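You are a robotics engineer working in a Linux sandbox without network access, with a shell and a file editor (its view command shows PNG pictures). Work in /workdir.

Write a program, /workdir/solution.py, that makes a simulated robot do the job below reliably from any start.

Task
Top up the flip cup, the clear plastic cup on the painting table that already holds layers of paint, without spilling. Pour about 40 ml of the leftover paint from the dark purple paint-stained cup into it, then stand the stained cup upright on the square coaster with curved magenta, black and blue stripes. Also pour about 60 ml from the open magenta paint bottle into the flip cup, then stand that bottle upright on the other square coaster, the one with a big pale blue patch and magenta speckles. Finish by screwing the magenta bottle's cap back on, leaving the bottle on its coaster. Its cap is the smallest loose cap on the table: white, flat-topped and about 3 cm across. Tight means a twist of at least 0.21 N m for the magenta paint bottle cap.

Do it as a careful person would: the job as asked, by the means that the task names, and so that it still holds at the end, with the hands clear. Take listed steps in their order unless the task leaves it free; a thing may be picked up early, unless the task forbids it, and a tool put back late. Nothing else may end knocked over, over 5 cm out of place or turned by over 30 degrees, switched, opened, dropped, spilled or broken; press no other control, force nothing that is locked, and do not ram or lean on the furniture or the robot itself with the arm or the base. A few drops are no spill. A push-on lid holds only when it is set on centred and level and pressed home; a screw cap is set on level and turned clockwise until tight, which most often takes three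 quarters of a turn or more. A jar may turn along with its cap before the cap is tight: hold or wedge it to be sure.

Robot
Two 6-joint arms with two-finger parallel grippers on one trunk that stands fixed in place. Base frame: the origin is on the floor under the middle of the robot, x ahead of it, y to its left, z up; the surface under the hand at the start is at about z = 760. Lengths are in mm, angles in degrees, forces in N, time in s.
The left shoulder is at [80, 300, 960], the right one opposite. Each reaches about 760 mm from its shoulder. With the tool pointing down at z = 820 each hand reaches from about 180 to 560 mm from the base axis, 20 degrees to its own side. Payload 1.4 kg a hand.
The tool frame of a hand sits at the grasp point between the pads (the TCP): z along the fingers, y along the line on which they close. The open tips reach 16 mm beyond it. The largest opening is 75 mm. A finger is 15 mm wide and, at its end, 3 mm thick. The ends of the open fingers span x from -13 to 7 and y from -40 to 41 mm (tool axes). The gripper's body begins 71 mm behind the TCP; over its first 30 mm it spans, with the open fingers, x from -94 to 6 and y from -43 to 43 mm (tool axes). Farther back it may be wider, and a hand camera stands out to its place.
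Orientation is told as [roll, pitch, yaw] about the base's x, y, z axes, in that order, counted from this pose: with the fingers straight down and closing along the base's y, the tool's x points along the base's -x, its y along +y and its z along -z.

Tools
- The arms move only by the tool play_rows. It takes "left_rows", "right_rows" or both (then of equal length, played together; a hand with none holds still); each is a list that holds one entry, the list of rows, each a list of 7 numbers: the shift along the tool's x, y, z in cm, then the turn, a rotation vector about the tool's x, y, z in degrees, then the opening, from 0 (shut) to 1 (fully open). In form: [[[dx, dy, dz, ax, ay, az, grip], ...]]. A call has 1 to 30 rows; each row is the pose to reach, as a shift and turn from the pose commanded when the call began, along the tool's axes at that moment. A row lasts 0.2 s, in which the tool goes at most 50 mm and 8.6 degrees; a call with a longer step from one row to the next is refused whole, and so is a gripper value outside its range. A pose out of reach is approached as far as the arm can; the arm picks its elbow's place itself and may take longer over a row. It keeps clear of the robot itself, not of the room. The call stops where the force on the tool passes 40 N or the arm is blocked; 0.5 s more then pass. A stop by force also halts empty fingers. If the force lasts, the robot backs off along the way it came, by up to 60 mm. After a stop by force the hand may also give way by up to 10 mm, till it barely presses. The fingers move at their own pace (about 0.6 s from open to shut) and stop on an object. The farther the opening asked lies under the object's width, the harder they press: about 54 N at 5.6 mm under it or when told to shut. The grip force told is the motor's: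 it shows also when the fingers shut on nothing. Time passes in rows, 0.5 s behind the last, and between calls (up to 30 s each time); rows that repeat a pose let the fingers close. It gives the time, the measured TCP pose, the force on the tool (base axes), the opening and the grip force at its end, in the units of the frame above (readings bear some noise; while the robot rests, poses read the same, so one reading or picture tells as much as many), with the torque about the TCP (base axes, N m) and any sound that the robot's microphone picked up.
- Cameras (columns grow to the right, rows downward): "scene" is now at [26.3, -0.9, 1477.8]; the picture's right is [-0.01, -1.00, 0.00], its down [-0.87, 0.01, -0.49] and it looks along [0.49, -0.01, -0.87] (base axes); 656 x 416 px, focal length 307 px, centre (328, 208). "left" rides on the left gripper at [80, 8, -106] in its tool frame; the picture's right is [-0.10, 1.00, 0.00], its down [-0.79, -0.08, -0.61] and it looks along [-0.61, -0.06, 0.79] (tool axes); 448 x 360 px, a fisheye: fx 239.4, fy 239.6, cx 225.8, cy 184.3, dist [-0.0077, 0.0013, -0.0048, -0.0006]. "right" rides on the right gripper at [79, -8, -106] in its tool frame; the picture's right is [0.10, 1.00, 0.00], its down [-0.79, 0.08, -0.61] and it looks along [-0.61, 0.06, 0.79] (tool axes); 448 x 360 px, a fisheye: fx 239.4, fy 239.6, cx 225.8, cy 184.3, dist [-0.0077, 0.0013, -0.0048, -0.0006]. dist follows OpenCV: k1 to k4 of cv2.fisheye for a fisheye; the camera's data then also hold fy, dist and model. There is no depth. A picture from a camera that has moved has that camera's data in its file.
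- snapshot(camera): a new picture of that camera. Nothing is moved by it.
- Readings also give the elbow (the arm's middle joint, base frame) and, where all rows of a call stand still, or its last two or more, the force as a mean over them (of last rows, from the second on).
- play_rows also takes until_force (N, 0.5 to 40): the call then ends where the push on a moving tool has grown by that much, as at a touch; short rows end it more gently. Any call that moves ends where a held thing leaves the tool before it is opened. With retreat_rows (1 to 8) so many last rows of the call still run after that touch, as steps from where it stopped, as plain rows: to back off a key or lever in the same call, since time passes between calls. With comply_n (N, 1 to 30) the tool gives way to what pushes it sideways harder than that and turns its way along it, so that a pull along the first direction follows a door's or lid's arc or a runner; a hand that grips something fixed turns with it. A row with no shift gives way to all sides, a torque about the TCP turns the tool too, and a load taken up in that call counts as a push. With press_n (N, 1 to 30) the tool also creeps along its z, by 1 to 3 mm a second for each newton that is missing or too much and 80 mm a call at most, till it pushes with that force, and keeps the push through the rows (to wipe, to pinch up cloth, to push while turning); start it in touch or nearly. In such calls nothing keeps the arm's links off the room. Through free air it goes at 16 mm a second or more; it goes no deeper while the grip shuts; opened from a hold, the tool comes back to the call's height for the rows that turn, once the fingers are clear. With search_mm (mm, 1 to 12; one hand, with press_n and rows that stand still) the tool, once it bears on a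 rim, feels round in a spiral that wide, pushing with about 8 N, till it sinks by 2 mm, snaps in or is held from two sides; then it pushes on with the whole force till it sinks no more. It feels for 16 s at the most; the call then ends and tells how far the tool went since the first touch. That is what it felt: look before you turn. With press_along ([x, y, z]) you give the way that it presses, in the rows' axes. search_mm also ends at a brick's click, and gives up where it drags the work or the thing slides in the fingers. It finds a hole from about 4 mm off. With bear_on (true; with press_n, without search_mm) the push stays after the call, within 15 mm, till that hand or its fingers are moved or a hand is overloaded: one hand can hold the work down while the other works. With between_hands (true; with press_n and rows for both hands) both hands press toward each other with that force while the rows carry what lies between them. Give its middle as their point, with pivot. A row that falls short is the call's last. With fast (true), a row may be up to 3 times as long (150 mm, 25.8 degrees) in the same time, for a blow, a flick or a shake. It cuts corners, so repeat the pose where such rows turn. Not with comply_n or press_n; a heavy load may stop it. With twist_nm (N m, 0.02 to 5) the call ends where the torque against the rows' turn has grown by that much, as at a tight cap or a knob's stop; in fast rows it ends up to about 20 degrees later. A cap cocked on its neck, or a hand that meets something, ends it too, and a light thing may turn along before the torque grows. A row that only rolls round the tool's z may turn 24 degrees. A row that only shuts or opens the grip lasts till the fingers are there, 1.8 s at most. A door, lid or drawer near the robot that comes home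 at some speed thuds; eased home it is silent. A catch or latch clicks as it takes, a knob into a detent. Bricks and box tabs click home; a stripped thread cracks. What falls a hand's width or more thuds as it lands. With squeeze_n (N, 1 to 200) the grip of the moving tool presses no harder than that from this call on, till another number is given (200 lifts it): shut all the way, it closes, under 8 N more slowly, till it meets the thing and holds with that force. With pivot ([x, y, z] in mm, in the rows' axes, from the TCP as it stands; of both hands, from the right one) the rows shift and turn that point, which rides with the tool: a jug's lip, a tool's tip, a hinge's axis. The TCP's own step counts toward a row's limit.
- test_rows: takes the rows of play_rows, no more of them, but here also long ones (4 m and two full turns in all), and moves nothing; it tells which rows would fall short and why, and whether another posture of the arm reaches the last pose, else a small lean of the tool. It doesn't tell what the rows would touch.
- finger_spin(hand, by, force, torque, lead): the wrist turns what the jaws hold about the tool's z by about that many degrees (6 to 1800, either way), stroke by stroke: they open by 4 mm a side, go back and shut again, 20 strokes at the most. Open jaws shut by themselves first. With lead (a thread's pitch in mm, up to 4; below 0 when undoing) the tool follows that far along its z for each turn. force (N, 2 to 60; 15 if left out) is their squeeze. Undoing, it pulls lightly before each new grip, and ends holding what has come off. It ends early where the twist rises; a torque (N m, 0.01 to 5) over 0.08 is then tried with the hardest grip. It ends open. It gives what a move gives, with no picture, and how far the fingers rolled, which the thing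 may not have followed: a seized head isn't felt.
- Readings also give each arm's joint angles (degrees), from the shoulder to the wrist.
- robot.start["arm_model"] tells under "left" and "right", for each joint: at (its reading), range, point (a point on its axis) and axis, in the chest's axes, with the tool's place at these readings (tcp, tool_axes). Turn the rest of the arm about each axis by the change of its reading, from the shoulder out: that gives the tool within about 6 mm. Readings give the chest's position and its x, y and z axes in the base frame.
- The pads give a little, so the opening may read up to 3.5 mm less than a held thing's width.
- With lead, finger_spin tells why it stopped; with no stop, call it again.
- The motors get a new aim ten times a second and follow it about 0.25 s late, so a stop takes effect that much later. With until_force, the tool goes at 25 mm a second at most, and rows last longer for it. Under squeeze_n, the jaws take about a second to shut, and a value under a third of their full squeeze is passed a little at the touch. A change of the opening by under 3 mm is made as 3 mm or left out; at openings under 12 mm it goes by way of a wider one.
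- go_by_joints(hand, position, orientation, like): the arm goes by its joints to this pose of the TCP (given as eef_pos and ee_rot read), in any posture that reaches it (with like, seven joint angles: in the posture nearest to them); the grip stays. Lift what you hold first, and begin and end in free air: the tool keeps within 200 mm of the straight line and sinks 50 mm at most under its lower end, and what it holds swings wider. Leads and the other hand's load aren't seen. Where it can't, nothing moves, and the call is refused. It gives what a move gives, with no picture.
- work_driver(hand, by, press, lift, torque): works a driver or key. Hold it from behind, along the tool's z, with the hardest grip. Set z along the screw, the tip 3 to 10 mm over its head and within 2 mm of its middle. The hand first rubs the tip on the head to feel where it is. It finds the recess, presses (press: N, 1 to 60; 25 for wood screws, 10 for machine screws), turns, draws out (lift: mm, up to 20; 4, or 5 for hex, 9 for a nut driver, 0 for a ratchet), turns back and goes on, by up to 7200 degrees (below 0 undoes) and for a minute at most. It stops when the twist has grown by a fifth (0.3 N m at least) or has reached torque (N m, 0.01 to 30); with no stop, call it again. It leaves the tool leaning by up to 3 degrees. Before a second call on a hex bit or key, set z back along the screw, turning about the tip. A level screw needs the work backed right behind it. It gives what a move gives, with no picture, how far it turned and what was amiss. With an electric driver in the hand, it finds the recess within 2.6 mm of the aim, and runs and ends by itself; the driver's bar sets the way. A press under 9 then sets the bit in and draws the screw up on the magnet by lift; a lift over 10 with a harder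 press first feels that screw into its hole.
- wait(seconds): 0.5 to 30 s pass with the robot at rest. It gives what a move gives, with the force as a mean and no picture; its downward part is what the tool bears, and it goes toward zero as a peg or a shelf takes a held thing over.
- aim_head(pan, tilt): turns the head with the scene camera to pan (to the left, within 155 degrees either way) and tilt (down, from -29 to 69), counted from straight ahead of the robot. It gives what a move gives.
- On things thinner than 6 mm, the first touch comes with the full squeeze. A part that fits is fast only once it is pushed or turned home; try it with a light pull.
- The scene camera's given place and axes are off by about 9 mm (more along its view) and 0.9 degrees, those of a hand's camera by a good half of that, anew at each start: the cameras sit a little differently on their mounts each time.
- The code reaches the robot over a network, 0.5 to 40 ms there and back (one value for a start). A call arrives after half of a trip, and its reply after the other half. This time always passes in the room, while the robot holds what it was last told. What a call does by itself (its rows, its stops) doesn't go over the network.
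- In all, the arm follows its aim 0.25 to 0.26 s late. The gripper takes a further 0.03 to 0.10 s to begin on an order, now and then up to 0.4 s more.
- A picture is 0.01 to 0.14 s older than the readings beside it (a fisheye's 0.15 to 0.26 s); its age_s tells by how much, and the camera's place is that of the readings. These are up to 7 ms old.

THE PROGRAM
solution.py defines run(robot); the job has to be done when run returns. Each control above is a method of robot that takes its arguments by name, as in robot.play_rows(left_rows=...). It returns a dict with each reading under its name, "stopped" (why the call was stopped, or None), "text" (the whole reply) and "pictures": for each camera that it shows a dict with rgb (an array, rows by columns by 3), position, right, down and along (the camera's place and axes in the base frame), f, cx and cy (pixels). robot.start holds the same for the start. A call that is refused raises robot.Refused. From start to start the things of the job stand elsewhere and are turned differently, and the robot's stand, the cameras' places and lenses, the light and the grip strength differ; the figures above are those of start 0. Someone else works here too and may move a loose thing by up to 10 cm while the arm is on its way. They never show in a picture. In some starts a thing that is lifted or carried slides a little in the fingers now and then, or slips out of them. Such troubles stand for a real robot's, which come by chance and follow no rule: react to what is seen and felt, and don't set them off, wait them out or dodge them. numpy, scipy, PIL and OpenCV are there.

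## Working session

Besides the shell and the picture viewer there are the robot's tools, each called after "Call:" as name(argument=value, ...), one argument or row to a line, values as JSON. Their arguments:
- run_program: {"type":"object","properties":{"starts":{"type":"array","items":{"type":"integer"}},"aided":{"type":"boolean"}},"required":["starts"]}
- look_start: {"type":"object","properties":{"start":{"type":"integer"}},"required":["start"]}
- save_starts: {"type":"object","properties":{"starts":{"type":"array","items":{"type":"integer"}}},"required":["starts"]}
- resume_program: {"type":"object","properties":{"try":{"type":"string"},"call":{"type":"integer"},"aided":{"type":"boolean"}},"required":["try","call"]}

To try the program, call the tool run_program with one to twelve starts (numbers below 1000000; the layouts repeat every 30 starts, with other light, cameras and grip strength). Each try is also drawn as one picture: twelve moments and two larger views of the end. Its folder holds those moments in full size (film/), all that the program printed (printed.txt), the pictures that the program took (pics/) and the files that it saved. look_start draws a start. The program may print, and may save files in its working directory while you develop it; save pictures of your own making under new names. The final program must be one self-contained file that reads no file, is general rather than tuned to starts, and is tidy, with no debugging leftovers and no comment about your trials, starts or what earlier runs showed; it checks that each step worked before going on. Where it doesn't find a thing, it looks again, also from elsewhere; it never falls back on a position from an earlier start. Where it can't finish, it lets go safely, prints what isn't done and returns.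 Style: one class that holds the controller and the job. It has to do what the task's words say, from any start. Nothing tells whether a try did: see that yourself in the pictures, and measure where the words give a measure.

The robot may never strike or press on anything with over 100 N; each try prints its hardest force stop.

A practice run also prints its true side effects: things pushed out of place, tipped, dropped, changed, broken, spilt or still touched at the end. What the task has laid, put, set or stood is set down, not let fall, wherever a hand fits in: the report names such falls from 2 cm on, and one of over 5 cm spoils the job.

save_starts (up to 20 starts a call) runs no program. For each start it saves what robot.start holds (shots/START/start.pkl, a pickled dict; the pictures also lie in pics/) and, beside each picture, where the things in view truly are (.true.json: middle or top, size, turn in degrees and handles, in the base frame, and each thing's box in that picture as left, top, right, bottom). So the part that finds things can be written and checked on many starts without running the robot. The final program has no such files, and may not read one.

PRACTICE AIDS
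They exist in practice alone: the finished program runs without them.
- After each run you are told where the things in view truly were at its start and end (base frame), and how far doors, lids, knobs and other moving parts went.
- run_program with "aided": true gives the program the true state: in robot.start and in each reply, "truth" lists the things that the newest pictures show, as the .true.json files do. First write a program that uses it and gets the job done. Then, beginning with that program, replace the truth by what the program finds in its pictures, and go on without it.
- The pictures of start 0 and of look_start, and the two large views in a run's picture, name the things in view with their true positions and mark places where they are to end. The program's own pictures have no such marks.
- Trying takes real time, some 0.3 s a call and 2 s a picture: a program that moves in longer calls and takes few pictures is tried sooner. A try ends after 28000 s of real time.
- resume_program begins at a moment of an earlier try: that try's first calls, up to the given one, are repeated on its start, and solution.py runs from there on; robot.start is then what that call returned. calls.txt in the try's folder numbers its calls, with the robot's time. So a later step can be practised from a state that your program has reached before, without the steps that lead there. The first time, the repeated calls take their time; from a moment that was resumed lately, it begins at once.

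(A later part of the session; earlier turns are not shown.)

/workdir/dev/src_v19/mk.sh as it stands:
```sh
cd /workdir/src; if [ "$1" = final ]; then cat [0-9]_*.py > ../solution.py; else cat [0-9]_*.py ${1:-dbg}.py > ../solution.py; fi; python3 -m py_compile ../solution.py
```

```bash
cd /workdir; ls src dev; wc -l src/*; cat src/mk.sh; cat src/1_geometry.py
```

```text
dev:
_k.py
ba.pkl
base.py
c2.py
crop.py
e1.py
e2.py
e3.py
e4.py
e5.py
e6.py
e7.py
e8.py
e9.py
ed.py
fake.py
kin.py
lay.py
lg.sh
lv.py
m2.py
mk.sh
mkreplay.py
mont.py
ov.py
own.pkl
pl.sh
pours.pkl
rec.py
replay.py
src_v19
src_v20
sub.py
sv.py
t1.py
t10.py
t11.py
t12.py
t13.py
t14.py
t15.py
t16.py
t17.py
t18.py
t19.py
t2.py
t20.py
t21.py
t22.py
t23.py
t24.py
t25.py
t26.py
t27.py
t28.py
t29.py
t3.py
t30.py
t31.py
t32.py
t33.py
t34.py
t35.py
t36.py
t37.py
t38.py
t39.py
t4.py
t40.py
t41.py
t42.py
t43.py
t44.py
t45.py
t46.py
t47.py
t48.py
t49.py
t5.py
t50.py
t51.py
t52.py
t53.py
t54.py
t55.py
t56.py
t57.py
t58.py
t59.py
t5h.py
t6.py
t60.py
t61.py
t7.py
t8.py
t9.py
vis.py

src:
1_geometry.py
2_vision.py
3_control.py
4_find.py
5_handle.py
6_pour.py
7_cap.py
8_job.py
dbg.py
dbg_body.py
dbg_survey.py
exp.py
mk.sh
  297 src/1_geometry.py
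  273 src/2_vision.py
  424 src/3_control.py
  136 src/4_find.py
  157 src/5_handle.py
  123 src/6_pour.py
  153 src/7_cap.py
   52 src/8_job.py
   96 src/dbg.py
   15 src/dbg_body.py
   19 src/dbg_survey.py
   15 src/exp.py
    1 src/mk.sh
 1761 total
cd /workdir/src; if [ "$1" = final ]; then cat [0-9]_*.py > ../solution.py; else cat [0-9]_*.py dbg.py $1 > ../solution.py; fi; python3 -m py_compile ../solution.py
"""Top up the flip cup from the stained cup and the magenta bottle, then cap the bottle.

Lengths are in mm and angles in degrees.  The arms' readings are corrected by matching the
hand cameras' view of the table cloth against the scene camera's; things are found by
fitting their outlines to the pictures; the free hand watches the paint level in each pour.
"""
import itertools
from functools import partial
from types import SimpleNamespace

import cv2
import numpy as np
from scipy.spatial.transform import Rotation

TABLE = 760.0
UP = np.array([0.0, 0.0, 1.0])
SIGN = {'left': 1, 'right': -1}
OTHER = {'left': 'right', 'right': 'left'}

# The arm: base turn, shoulder, elbow, wrist pitch, wrist yaw, wrist roll.
TOOL_DOWN = np.diag([-1.0, 1.0, -1.0])
UPPER_ARM, FOREARM, WRIST_LINK, ELBOW_ZERO = 264.0, 252.25, 73.9, 13.75
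WRIST = np.array([-44.0, 0.0, -166.5])
JOINT_RANGE = np.array([[-148, 173], [-88, 118], [2, 175], [-88, 88], [2, 178], [-118, 118]])
JOINT_FRICTION = np.array([0.17, 0.66, 0.38, 0.27, 0.32, 0.3])
FINGERTIP = np.array([7.0, 38.6, 13.0])
FLEX = 1.2

# Calibration of one arm: joint offsets, their part that varies with posture, shift of the
# arm's base, shift and turn of the hand camera; and that of the scene camera.
OFFSET, DRIFT, SHIFT, MOUNT = slice(0, 6), slice(6, 12), slice(12, 15), slice(15, 21)
ARM_SPREAD = np.array([0.7, 0.8, 0.8, 3.5, 3.0, 3.0, 0.1, 0.12, 0.15, 0.25, 0.25, 0.25,
                       10, 10, 8, 4.5, 4.5, 4.5, 0.35, 0.35, 0.35])
SCENE_SPREAD = np.array([4.5, 4.5, 7.0, 0.5, 0.5, 0.5])
PART = {'scene': slice(0, 6), 'left': slice(6, 27), 'right': slice(27, 48)}

# Round things as (height, radius) pairs.
CUP_SHAPE = np.array([(0, 28), (63, 37.7), (80, 39.5), (119, 44), (122.5, 46)])
FLIP_SHAPE = np.array([(0, 28), (63, 37.7), (80, 39.5), (119, 44), (121.5, 47)])
BOTTLE_SHAPE = np.array([(0, 28.5), (124, 28.5), (135, 26), (145, 20), (155, 12.8), (170, 12.5)])
MOUTH_HEIGHT, MOUTH_RADIUS = BOTTLE_SHAPE[-1, 0], 11.3
CAP_SHAPE = np.array([(0, 15.7), (15.5, 15.7), (17, 14.7)])
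COASTER_SHAPE = np.array([(0, 62), (7, 62)])
SHAPES = {'cup': CUP_SHAPE, 'flip cup': FLIP_SHAPE, 'bottle': BOTTLE_SHAPE, 'cap': CAP_SHAPE,
          'striped coaster': COASTER_SHAPE, 'pale coaster': COASTER_SHAPE}

# The coasters' faces in 1 cm cells, from pale blue (0) over grey or black (2) to magenta (9).
PATTERNS = {
    'striped coaster': ('2353241111', '4443154344', '5320023320', '1123332000', '1478775201',
                        '2678888423', '2323588524', '1123258624', '0455427854', '2411425775'),
    'pale coaster': ('1137886564', '0013674674', '0101344784', '1100245686', '1000122367',
                     '2000001136', '4000100025', '3000000025', '1210000025', '2431101212')}

GOOD_MATCH = {'cup': 0.52, 'flip cup': 0.33, 'bottle': 0.48, 'mouth': 0.8, 'cap': 0.48,
              'striped coaster': 0.75, 'pale coaster': 0.75}
WORKSPACE = np.array([500.0, 20.0, TABLE]), (290, 420)

MOVED_BY = 100
RISES = 0, 50, 110, 180
HAND_SPHERES = 27
POUR_GAP = 20
CUP_WALL = 0.7
LEVELS = np.arange(40, 115, 0.2)
USUAL_LEVEL, SKIN_HEIGHT, ML_PER_MM = 58.0, 1.2, 3.9
STOPPING_TWIST, PROVING_TWIST, JOINT_DRAG, LEAST_TURN = 0.3, 0.45, 0.13, 120

PLACINGS = ('left', 'cup', 'striped coaster'), ('right', 'bottle', 'pale coaster')

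# Each pour: millilitres, tilts to plan for, the step that keeps up a gentle flow, millilitres
# that still run out while tilting back, and the tilt past the first drops that gives the amount.
POURS = {
    'cup': SimpleNamespace(amount=40, tilts=(60, 72, 84, 94, 104), step=1.0, tail=2.7, blind=8),
    'bottle': SimpleNamespace(amount=60, tilts=(55, 70, 84, 96, 108), step=0.6, tail=5, blind=6)}

# How each thing is taken: pitch and roll of the tool, azimuths to choose from, the TCP's way
# in as (back, up) from the thing's foot, the opening, the squeeze, and the width it must have.
GRASPS = {
    'cup': SimpleNamespace(pitch=42, roll=180, azimuths=range(-135, -20, 8), opening=1.0,
                           way=((70, 135), (70, 37), (1, 35)), squeeze=25, widths=(56, 71)),
    'bottle': SimpleNamespace(pitch=12, roll=0, azimuths=range(-45, 85, 8), opening=1.0,
                              way=((90, 108), (0, 105)), squeeze=30, widths=(50, 61)),
    'cap': SimpleNamespace(pitch=65, roll=0, azimuths=range(-70, 115, 8), opening=0.75,
                           way=((4, 100), (4, 46), (4, 21)), squeeze=30, widths=(26, 35))}
STEADYING_GRASPS = [
    SimpleNamespace(pitch=pitch, roll=roll, azimuths=range(-135, 30, 6), opening=1.0,
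                    way=((56, height + 4), (3, height)), squeeze=35, widths=(50, 61))
    for pitch, roll, height in ((12, 180, 100), (7, 0, 100), (12, 0, 100), (20, 0, 62))]


def turn(vector):
    """Rotation matrix of a rotation vector."""
    return cv2.Rodrigues(np.radians(np.asarray(vector, float)))[0]


def turn_vector(matrix):
    return Rotation.from_matrix(matrix).as_rotvec(degrees=True)


def turn_onto(a, b):
    """The least rotation that takes direction a to direction b."""
    axis = np.cross(a, b)
    sine = np.linalg.norm(axis)
    return turn(axis / max(sine, 1e-9) * np.degrees(np.arctan2(sine, a @ b)))


def heading(azimuth):
    return np.array([np.cos(np.radians(azimuth)), np.sin(np.radians(azimuth)), 0.0])


def ring(count):
    return np.array([heading(360 * k / count) for k in range(count)])


def attitude(azimuth, pitch, roll=0):
    """Tool axes for fingers that point along an azimuth, pitched down from the horizontal."""
    return turn([0, 0, azimuth]) @ turn([0, pitch - 90, 0]) @ TOOL_DOWN @ turn([0, 0, roll])


def skeleton(side, q):
    """The arm's joint centres from shoulder to wrist, and the tool's place and axes."""
    sign = SIGN[side]
    base = turn([0, 0, -sign * q[0]])
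    upper = 90 - q[1]
    fore = upper - q[2] + ELBOW_ZERO
    pitch = q[3] + ELBOW_ZERO - fore
    slopes = np.radians([0, upper, fore, -pitch])
    links = np.c_[np.cos(slopes), np.zeros(4), np.sin(slopes)]
    links *= np.array([20, UPPER_ARM, FOREARM, WRIST_LINK])[:, None]
    joints = [60, 300 * sign, 960] + np.cumsum(links, 0) @ base.T
    axes = (base @ turn([0, pitch - 90, 0]) @ TOOL_DOWN
            @ turn([-sign * (q[4] - 90), 0, 0]) @ turn([0, 0, -sign * q[5]]))
    return joints, joints[3] - axes @ WRIST, axes


def forward(side, q):
    return skeleton(side, q)[1:]


def inverse(side, place, axes):
    """Joint angles for a tool pose; beyond reach the elbow angle falls below its range."""
    sign = SIGN[side]
    wrist = place + axes @ WRIST - [60, 300 * sign, 960]
    azimuth = np.degrees(np.arctan2(wrist[1], wrist[0]))
    local = turn([0, 0, -azimuth]) @ axes
    z = local[:, 2]
    pitch = np.arctan2(-z[2], z[0])
    x = np.array([-np.sin(pitch), 0, -np.cos(pitch)])
    y = np.array([z[1] * x[2], z[2] * x[0] - z[0] * x[2], -z[1] * x[0]])
    roll = np.arctan2(local[:, 0] @ y, local[:, 0] @ x)
    out = np.hypot(wrist[0], wrist[1]) - 20 - WRIST_LINK * np.cos(pitch)
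    high = wrist[2] + WRIST_LINK * np.sin(pitch)
    cosine = (out ** 2 + high ** 2 - UPPER_ARM ** 2 - FOREARM ** 2) / (2 * UPPER_ARM * FOREARM)
    bend = np.arccos(max(cosine, -1)) if cosine < 1 else 1 - cosine
    upper = np.arctan2(high, out) + np.arctan2(FOREARM * np.sin(bend),
                                               UPPER_ARM + FOREARM * np.cos(bend))
    q = np.degrees([0, -upper, bend, pitch + upper - bend,
                    sign * np.arcsin(np.clip(z[1], -1, 1)), -sign * roll])
    return q + [-sign * azimuth, 90, ELBOW_ZERO, -ELBOW_ZERO, 90, 0]


def joint_margin(q):
    """Least angle that is left to a joint's stop or to the stretched elbow."""
    q = np.atleast_2d(q)
    return min((q - JOINT_RANGE[:, 0]).min(), (JOINT_RANGE[:, 1] - q).min(),
               (q[:, 2].min() - ELBOW_ZERO - 14) / 2)


def straight(start, end):
    """Closely spaced poses on the straight way from one pose to another."""
    shift, rotation = end[0] - start[0], turn_vector(start[1].T @ end[1])
    count = int(max(np.linalg.norm(shift) / 15, np.linalg.norm(rotation) / 4)) + 1
    return [(start[0] + shift * k / count, start[1] @ turn(rotation * k / count))
            for k in range(1, count + 1)]


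def to_pixels(view, rays):
    """Pixels of directions given in the camera's axes."""
    if view.lens is None:
        return rays[..., :2] / np.maximum(rays[..., 2:], 1e-3) * view.focal + view.centre
    radius = np.maximum(np.hypot(rays[..., 0], rays[..., 1]), 1e-9)
    angle = np.minimum(np.arctan2(radius, rays[..., 2]), 1.5)
    scale = angle * np.polyval(view.lens, angle ** 2) / radius
    return rays[..., :2] * scale[..., None] * view.focal + view.centre


def project(view, points):
    return to_pixels(view, (points - view.place) @ view.axes)


def to_rays(view, pixels):
    """Directions of pixels, in the camera's axes."""
    flat = (pixels - view.centre) / view.focal
    if view.lens is None:
        return np.concatenate([flat, np.ones_like(flat[..., :1])], -1)
    radius = np.maximum(np.linalg.norm(flat, axis=-1, keepdims=True), 1e-9)
    angle = radius
    for _ in range(4):
        angle = radius / np.polyval(view.lens, angle ** 2)
    return np.concatenate([flat * np.sin(angle) / radius, np.cos(angle)], -1)


def on_table(view, pixels):
    rays = to_rays(view, pixels) @ view.axes.T
    return view.place + rays * (TABLE - view.place[2]) / np.minimum(rays[..., 2:], -1e-3)


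def sample(image, pixels, smoothing=cv2.INTER_LINEAR):
    """Values of an image at an array of pixels; zero outside."""
    grid = np.clip(pixels, -9, 999).astype(np.float32).reshape(-1, 2)
    padded = np.zeros((-(-len(grid) // 512) * 512, 2), np.float32)
    padded[:len(grid)] = grid
    values = cv2.remap(image, padded.reshape(-1, 512, 2), None, smoothing)
    return values.reshape(len(padded), -1)[:len(grid)].reshape(pixels.shape[:-1] + image.shape[2:])


def hide(mask, view, points):
    """Clear the part of a mask that a convex body covers."""
    points = points[(points - view.place) @ view.axes[:, 2] > 5]
    if len(points) > 2:
        hull = cv2.convexHull(np.clip(project(view, points), -999, 1999).astype(np.int32))
        cv2.fillConvexPoly(mask, hull, 0)


def blur(image, sigma):
    return cv2.GaussianBlur(image, (0, 0), sigma)


def texture(rgb):
    """Band-passed half-size picture that does not depend on exposure."""
    small = cv2.resize(rgb, None, fx=0.5, fy=0.5, interpolation=cv2.INTER_AREA)
    small = np.log(small.astype(np.float32) + 20)
    return blur(small, 0.7) - blur(small, 4)


def match_cloth(view, scene, search, half=9):
    """Pairs of pixels that show the same spot of the table in a hand's and the scene view."""
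    height, width = view.rgb.shape[:2]
    grid = np.dstack(np.meshgrid(np.arange(width), np.arange(height))).astype(float)
    spots = on_table(view, grid)
    pixels = project(scene, spots)
    usable = (sample(scene.cloth, pixels) > 0.5) & (view.open > 0.5)
    usable &= np.linalg.norm(spots - view.place, axis=-1) < 7 * (view.place[2] - TABLE)
    seen = texture(view.rgb)
    expected = texture(sample(scene.rgb, pixels, cv2.INTER_CUBIC))
    expected = cv2.copyMakeBorder(expected, *[search] * 4, cv2.BORDER_CONSTANT, value=0)
    pairs = []
    for y, x in itertools.product(range(half, height // 2 - half, half - 1),
                                  range(half, width // 2 - half, half - 1)):
        patch = seen[y - half:y + half + 1, x - half:x + half + 1]
        if usable[2 * (y - half):2 * (y + half), 2 * (x - half):2 * (x + half)].mean() < 0.7:
            continue
        around = expected[y - half:y + half + 1 + 2 * search, x - half:x + half + 1 + 2 * search]
        likeness = cv2.matchTemplate(around, patch, cv2.TM_CCOEFF_NORMED)
        _, best, _, (i, j) = cv2.minMaxLoc(likeness)
        if best < 0.6 or patch.std() < 0.015 or not (0 < i < 2 * search and 0 < j < 2 * search):
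            continue
        n = likeness[j - 1:j + 2, i - 1:i + 2].astype(float)
        mixed = (n[0, 2] + n[2, 0] - n[0, 0] - n[2, 2]) / 4
        bend = np.array([[2 * best - n[1, 0] - n[1, 2], mixed],
                         [mixed, 2 * best - n[0, 1] - n[2, 1]]])
        if np.linalg.eigvalsh(bend)[0] > 0.015:
            peak = np.linalg.solve(bend, [n[1, 2] - n[1, 0], n[2, 1] - n[0, 1]]) / 2
            pairs.append([x, y, *(peak + [x + i - search, y + j - search])])
    pairs = 2 * np.reshape(pairs, (-1, 4)) + 0.5
    return pairs[:, :2], project(scene, on_table(view, pairs[:, 2:]))


def arm_spheres(side, joints, place, axes, width):
    """Spheres (centre, radius) that cover the hand, its camera and the arm."""
    half = width / 2
    hand = [(x, sign * (half + y), z, radius) for sign in (-1, 1) for x, y, z, radius in (
        (-3, 1, 7, 8), (-6, 3, -14, 11), (-28, 2, -18, 8), (-6, 10, -44, 14),
        (-42, 8, -42, 13), (-76, 5, -56, 11))]
    hand += [(x, y, -86, 17) for x in (-78, -44, -10) for y in (-28, 0, 28)]
    hand += [(-44, 0, z, 35) for z in (-122, -152, -180)]
    hand += [(28, 0, -100, 9), (52, 0, -103, 9), (80, 8 * SIGN[side], -106, 22)]
    hand = np.array(hand, float)
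    hand[:, :3] = place + hand[:, :3] @ axes.T
    links = [np.c_[np.linspace(joints[k], joints[k + 1], count), np.full(count, radius)]
             for k, count, radius in ((0, 4, 48), (1, 7, 42), (2, 3, 38))]
    return np.vstack([hand] + links)


def skin(shape):
    """Points all over a round thing, in its own axes."""
    heights = np.unique(np.r_[shape[:, 0], np.arange(0, shape[-1, 0], 16)])
    return np.vstack([ring(15) * np.interp(z, *shape.T) + z * UP for z in heights])


def distance_to(shape, points):
    """Distance of points from an upright round thing at the origin; negative inside."""
    radius = np.maximum(np.interp(points[..., 2] - 8, *shape.T),
                        np.interp(points[..., 2] + 8, *shape.T))
    aside, above = np.hypot(points[..., 0], points[..., 1]) - radius, points[..., 2] - shape[-1, 0]
    return (np.hypot(np.maximum(aside, 0), np.maximum(above, 0))
            + np.minimum(np.maximum(aside, above), 0))
```

```bash
cd /workdir; cat src/2_vision.py
```

```text
def edge_field(view, sigma):
    """Strength and doubled direction of the colour edges in a view."""
    if sigma not in view.edges:
        image = np.log(view.rgb.astype(np.float32) + 25)
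        grey = image.mean(-1, keepdims=True)
        image = blur(grey + 1.5 * blur(image - grey, 0.6), 0.6 * sigma)
        dx, dy = (cv2.Sobel(image, cv2.CV_32F, a, 1 - a, scale=0.125) for a in (1, 0))
        field = np.dstack([(dx * dx - dy * dy).sum(-1), 2 * (dx * dy).sum(-1)])
        energy = np.linalg.norm(field, axis=-1, keepdims=True)
        floor = 1.5 * np.median(energy)
        if sigma < 1:
            field = field / (energy + floor) ** 0.75 / (8 * floor) ** 0.25
        else:
            field = field / (energy + floor)
        view.edges[sigma] = blur(field, 0.8 * sigma)
    return view.edges[sigma]


def edge_match(view, sigma, points, directions):
    """How clearly a view shows edges that run through these points along these directions."""
    pixels = project(view, points)
    x, y = np.moveaxis(project(view, points + directions) - pixels, -1, 0)
    normals = np.dstack([y * y - x * x, -2 * x * y]) / (x * x + y * y + 1e-9)[..., None]
    return (sample(edge_field(view, sigma), pixels) * normals).sum(-1)


def outline(shape, eyes):
    """Points, directions and weights of a round thing's outline as seen from several places."""
    height = shape[-1, 0]
    reach = np.hypot(eyes[:, :1], eyes[:, 1:2])
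    levels = (np.arange(12) + 0.5) / 12 * height if height > 30 else np.array([5.0, 11.0])
    radii = np.interp(levels, *shape.T)
    slopes = (np.interp(levels + 2, *shape.T) - np.interp(levels - 2, *shape.T)) / 4
    cosines = (radii + slopes * (eyes[:, 2:] - levels)) / reach
    sides = np.arccos(np.clip(cosines, -1, 1))
    rim = np.linspace(-np.pi, np.pi, 24 if shape[-1, 1] > 13 else 8, endpoint=False)
    foot = np.linspace(-1.1, 1.1, 7)
    rings = np.r_[rim, foot]
    angles = np.c_[sides, -sides, np.tile(rings, (len(eyes), 1))]
    angles += np.arctan2(eyes[:, 1:2], eyes[:, :1])
    outward = np.dstack([np.cos(angles), np.sin(angles), np.zeros_like(angles)])
    radii = np.r_[radii, radii, np.full(len(rim), shape[-1, 1]), np.full(len(foot), shape[0, 1])]
    levels = np.r_[levels, levels, np.full(len(rim), height), np.zeros(len(foot))]
    points = outward * radii[:, None] + levels[:, None] * UP
    directions = outward[..., [1, 0, 2]] * [-1, 1, 0]
    count = 2 * len(slopes)
    directions[:, :count] = outward[:, :count] * np.r_[slopes, slopes][:, None] + UP
    seen = np.abs(cosines) < 0.93
    weights = np.c_[seen, seen, (eyes[:, 2:] > height) | (np.abs(rim) < 1.3),
                    np.repeat(seen[:, :1], len(foot), 1)]
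    return points, directions, weights


def paint_map(view, name):
    """How much each pixel has the colour of the bottle or of the stained cup."""
    red, green, blue = np.moveaxis(blur(view.rgb.astype(np.float32), 0.8), -1, 0)
    total = red + green + blue + 30
    if name != 'cup':
        tint = np.minimum(np.minimum(red - green, 2 * (red - blue)), 3 * (blue - green)) / total
        return np.clip(tint * 12 - 0.6, 0, 1)
    dark = np.clip((0.55 - green / np.percentile(green, 70)) * 5, 0, 1)
    return dark * np.clip((blue - red) / total * 10 + 0.6, 0, 1)


def likeness(name, view, feet, axes, mask, sigma):
    """Match and visible share of a round thing at each of many poses in one view."""
    shape = SHAPES[name]
    height, radius = shape[-1]
    eyes = np.einsum('ni,nij->nj', view.place - feet, axes)
    toward = eyes[:, None] * [1, 1, 0] / np.hypot(eyes[:, :1], eyes[:, 1:2])[..., None]
    circle = ring(24)[None]

    def turned(local):
        return local @ axes.transpose(0, 2, 1)

    def pixels_of(local):
        return project(view, feet[:, None] + turned(local))

    def mean_of(values, pixels, weights=1, slack=1):
        visible = weights * sample(mask, pixels)
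        return (values * visible).sum(1) / (visible.sum(1) + slack)

    def edges_along(points, directions, weights=1):
        edges = edge_match(view, sigma, feet[:, None] + turned(points), turned(directions))
        return mean_of(edges, pixels_of(points), weights, 4)

    def across(*offsets):
        levels = np.linspace(0.1, 0.9, 6)[:, None] * height
        return pixels_of(np.concatenate(
            [np.cross(UP, toward) * (share * np.interp(levels, *shape.T) + extra) + levels * UP
             for share, extra in offsets], 1))

    points, directions, weights = outline(shape, eyes)
    match = edges_along(points, directions, weights)
    grey = np.log(blur(view.rgb.mean(-1, dtype=np.float32), 0.6 * sigma) + 15)
    if name == 'cap' and feet[0, 2] < TABLE + 30:
        middle, inner, outer = (sample(grey, pixels_of(circle * r + height * UP))
                                for r in (7, 12.5, 18.5))
        side = sample(grey, pixels_of(points[:, -7:] + 8 * UP))
        uneven = np.c_[middle, inner].std(1, keepdims=True)
        step = (inner - outer) / (0.03 + 2 * uneven)
        step = np.maximum(np.tanh(step), 0.4 * np.tanh(-step)).mean(1)
        shaded = np.tanh((middle.mean(1, keepdims=True) - side) / (0.06 + 2 * uneven)).mean(1)
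        match = np.sqrt(np.maximum(match, 0) * step * (0.6 + 0.4 * shaded))
    elif name == 'flip cup':
        paint = circle * (np.interp(view.level, *shape.T) - CUP_WALL) + view.level * UP
        rim, wall = pixels_of(circle * radius + height * UP), across((-0.6, 0), (0.6, 0))
        outward = rim - rim.mean(1, keepdims=True)
        outward *= (1.5 + sigma) / (np.linalg.norm(outward, axis=-1, keepdims=True) + 1e-9)
        ridge = 2 * sample(grey, rim) - sample(grey, rim + outward) - sample(grey, rim - outward)
        dark = np.clip((np.percentile(grey, 70) - 0.7 - sample(grey, wall)) * 5, 0, 1)
        match = (0.6 * match + 0.25 * edges_along(paint, np.cross(UP, circle))
                 + 0.2 * mean_of(np.tanh(10 * ridge), rim) - 0.4 * mean_of(dark, wall))
    elif name != 'cap':
        painted = paint_map(view, name)
        inside, outside = across((-0.7, 0), (0, 0), (0.7, 0)), across((-1, -14), (1, 14))
        match = (0.6 * match + 0.4 * mean_of(sample(painted, inside), inside)
                 - 0.24 * mean_of(sample(painted, outside), outside))
    return match, (weights * sample(mask, pixels_of(points))).sum(1) / weights.sum(1)


def joint_likeness(name, views, masks, feet, axes, sigma):
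    """The match over all views, each counted by how much of the thing it shows."""
    total, weight = 0, 0
    for view, mask in zip(views, masks):
        match, share = likeness(name, view, feet, axes, mask, sigma)
        share = np.clip(2 * share - 0.4, 0, 1)
        total, weight = total + match * share, weight + share
    return total / np.maximum(weight, 0.7)


def upright(count):
    return np.broadcast_to(np.eye(3), (count, 3, 3))


def grid_around(centre, reach, step):
    x, y = (np.arange(-r, r + step / 2, step) for r in np.broadcast_to(reach, 2))
    return centre + np.dstack([*np.meshgrid(x, y, indexing='ij'), np.zeros((len(x), len(y)))])


def search_round(name, views, masks, centre, reach, taken=()):
    """Best foot point of an upright round thing near a centre, and its match."""
    feet = grid_around(centre, reach, 3 if name == 'cap' else 5).reshape(-1, 3)
    for foot, radius in taken:
        free = np.linalg.norm((feet - foot)[:, :2], axis=1) > radius
        feet = feet[free] if free.any() else feet
    match = np.concatenate([joint_likeness(name, views, masks, part, upright(len(part)), 1.6)
                            for part in np.array_split(feet, len(feet) // 3000 + 1)])
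    results = []
    for _ in range(3):
        foot = feet[match.argmax()]
        match[np.linalg.norm(feet - foot, axis=1) < 20] = -1
        for step, sigma in ((1.5, 1.0), (0.7, 0.7), (0.25, 0.7)):
            near = grid_around(foot, 3 * step, step).reshape(-1, 3)
            foot = near[joint_likeness(name, views, masks, near, upright(len(near)), sigma).argmax()]
        results.append((foot, joint_likeness(name, views, masks, foot[None], upright(1), 1.0)[0]))
    return max(results, key=lambda result: result[1])


def search_coaster(name, views, masks, centre, reach):
    """Best middle of a coaster near a centre by its pattern of magenta, and its match."""
    step, half = 3, 24
    spots = grid_around(centre, np.add(reach, step * half), step)
    total, weight = 0, 1e-3
    for view, mask in zip(views, masks):
        redness = blur(view.rgb[..., 0].astype(np.float32) - view.rgb[..., 1], 1)
        pixels = project(view, spots + COASTER_SHAPE[-1, 0] * UP)
        values, visible = sample(redness, pixels), sample(mask, pixels)
        if visible.max() > 0.5:
            total = total + (values - np.median(values[visible > 0.5])) * visible
            weight = weight + visible
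    if np.isscalar(total):
        return centre, 0.0
    top_view = blur((total / weight).astype(np.float32), 0.8)
    pattern = np.pad(np.array([list(row) for row in PATTERNS[name]], np.float32) - 2, 1)
    cells = grid_around(np.zeros(3), step * half, step)
    match = np.max([
        cv2.matchTemplate(top_view, sample(pattern, (cells @ turn([0, 0, yaw]))[..., 1::-1] / 9.8 + 5.5),
                          cv2.TM_CCOEFF_NORMED) for yaw in range(0, 360, 6)], 0)
    match *= cv2.blur((weight > 0.5).astype(np.float32), (33, 33))[half:-half, half:-half] > 0.5
    row, column = np.unravel_index(match.argmax(), match.shape)
    return spots[row + half, column + half], float(match.max())


def search_mouth(view, centre):
    """Best middle of the bottle's mouth near a centre at that height, and its match."""
    circle, painted = ring(36)[None], paint_map(view, 'bottle')
    for reach, step, sigma in ((16, 0.8, 1.0), (1.5, 0.15, 0.7)):
        centres = grid_around(centre, reach, step).reshape(-1, 1, 3)
        match = edge_match(view, sigma, centres + MOUTH_RADIUS * circle, np.cross(UP, circle)).mean(1)
        match *= sample(painted, project(view, centres + 0.75 * MOUTH_RADIUS * circle)).mean(1)
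        centre = centres[match.argmax(), 0]
    return centre, match.max()


def fit_pose(name, views, masks, pivot, foot, axes, spread):
    """Best pose of a round thing near a guess, its match and that of the guess.

    The rows of spread are the likely shifts and turns about the pivot.
    """
    random = np.random.default_rng(0)
    mean, scatter = np.zeros(len(spread)), np.eye(len(spread))
    for sigma in (3.0, 3.0, 1.6, 1.6, 1.0, 1.0, 0.7, 0.7, 0.7):
        trials = random.multivariate_normal(mean, scatter, 500)
        trials[0] = mean
        changes = trials @ spread
        rotations = Rotation.from_rotvec(changes[:, 3:], degrees=True).as_matrix()
        feet = pivot + changes[:, :3] + rotations @ (foot - pivot)
        match = joint_likeness(name, views, masks, feet, rotations @ axes, sigma)
        best = trials[np.argsort(0.004 * (trials ** 2).sum(1) - match)[:40]]
        mean, scatter = best.mean(0), 1.5 * np.cov(best.T) + 1e-4 * np.eye(len(spread))
    feet, axes = np.array([feet[0], foot]), np.array([rotations[0] @ axes, axes])
    return feet[0], axes[0], *joint_likeness(name, views, masks, feet, axes, 1.0)


def make_gauge(view, foot):
    """Pixels of the flip cup's far inner wall, of the stream's way and of the surroundings."""
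    away = np.degrees(np.arctan2(*(foot - view.place)[1::-1]))
    arc = np.array([heading(away + angle) for angle in np.linspace(-60, 60, 49)])
    radii = np.interp(LEVELS, *FLIP_SHAPE.T) - CUP_WALL
    points = radii[:, None, None] * arc + LEVELS[:, None, None] * UP
    rays = view.place - foot - points
    at_rim = points + rays * (FLIP_SHAPE[-1, 0] - points[..., 2:]) / rays[..., 2:]
    window = np.arange(-32, 33)[:, None, None] * heading(away + 90) + np.arange(90, 145)[:, None] * UP
    around = np.zeros(view.open.shape, np.uint8)
    cv2.circle(around, tuple(project(view, foot + 30 * UP).astype(int).tolist()), 75, 1, -1)
    hide(around, view, foot + np.vstack([ring(16) * 40 + z * UP for z in (50, 150)]))
    bare = np.ones(view.open.shape, np.float32)
    hide(bare, view, foot + np.vstack([ring(24) * 40 + z * UP for z in (30, view.level + 5)]))
    return SimpleNamespace(
        wall=project(view, foot + points), showing=np.hypot(at_rim[..., 0], at_rim[..., 1]) < 41,
        window=project(view, foot + window), bare=bare, green=view.rgb[..., 1].astype(np.float32),
        around=np.argwhere(around * view.open > 0.5)[:, ::-1].astype(float),
        first=detail(view.rgb), creep=np.zeros(2))


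def detail(rgb):
    grey = np.log(rgb.mean(-1, dtype=np.float32) + 20)
    return blur(grey, 1) - blur(grey, 4)


def track_creep(gauge, view):
    """Follow the slow creep of the resting camera by the flip cup's surroundings."""
    now, first = detail(view.rgb), sample(gauge.first, gauge.around)
    slope = np.c_[tuple(sample(part, gauge.around) for part in np.gradient(gauge.first)[::-1])]
    for tolerance in np.geomspace(0.05, 0.012, 10):
        error = first - sample(now, gauge.around + gauge.creep)
        weighted = slope.T / (1 + (error / tolerance) ** 2) ** 2
        gauge.creep += np.linalg.solve(weighted @ slope + 1e-6 * np.eye(2), weighted @ error)


def paint_level(gauge, view, lowest, highest):
    """Height at which the far wall changes from paint to bare plastic, and its contrast."""
    track_creep(gauge, view)
    grey = sample(view.rgb[..., :2].mean(-1, dtype=np.float32), gauge.wall + gauge.creep)
    step = 10
    contrast = np.zeros_like(grey)
    contrast[step:-step] = (grey[2 * step:] - grey[:-2 * step]) * gauge.showing[:-2 * step]
    contrast = blur(contrast, 2).clip(0).sum(1) / (gauge.showing.sum(1) + 6) / np.median(grey[-100:])
    contrast[(LEVELS < lowest) | (LEVELS > highest)] = 0
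    peak = (contrast - 0.7 * contrast.max()).clip(0) * (np.abs(LEVELS - LEVELS[contrast.argmax()]) < 4)
    return (peak @ LEVELS + 1e-9 * lowest) / (peak.sum() + 1e-9), contrast.max()


def stream_shows(gauge, view, mask):
    """Whether falling paint darkens the space over the flip cup's paint."""
    mask = cv2.erode(mask, np.ones((9, 9))) * gauge.bare
    first = sample(gauge.green, gauge.window)
    usable = (sample(mask, gauge.window) > 0.5) & (first > 0.7 * np.median(first))
    now = sample(view.rgb[..., 1].astype(np.float32), gauge.window + gauge.creep)
    ratio = ((now + 10) / (first + 10))[usable]
    return usable.any() and (ratio < 0.6 * np.median(ratio)).sum() > 14
```

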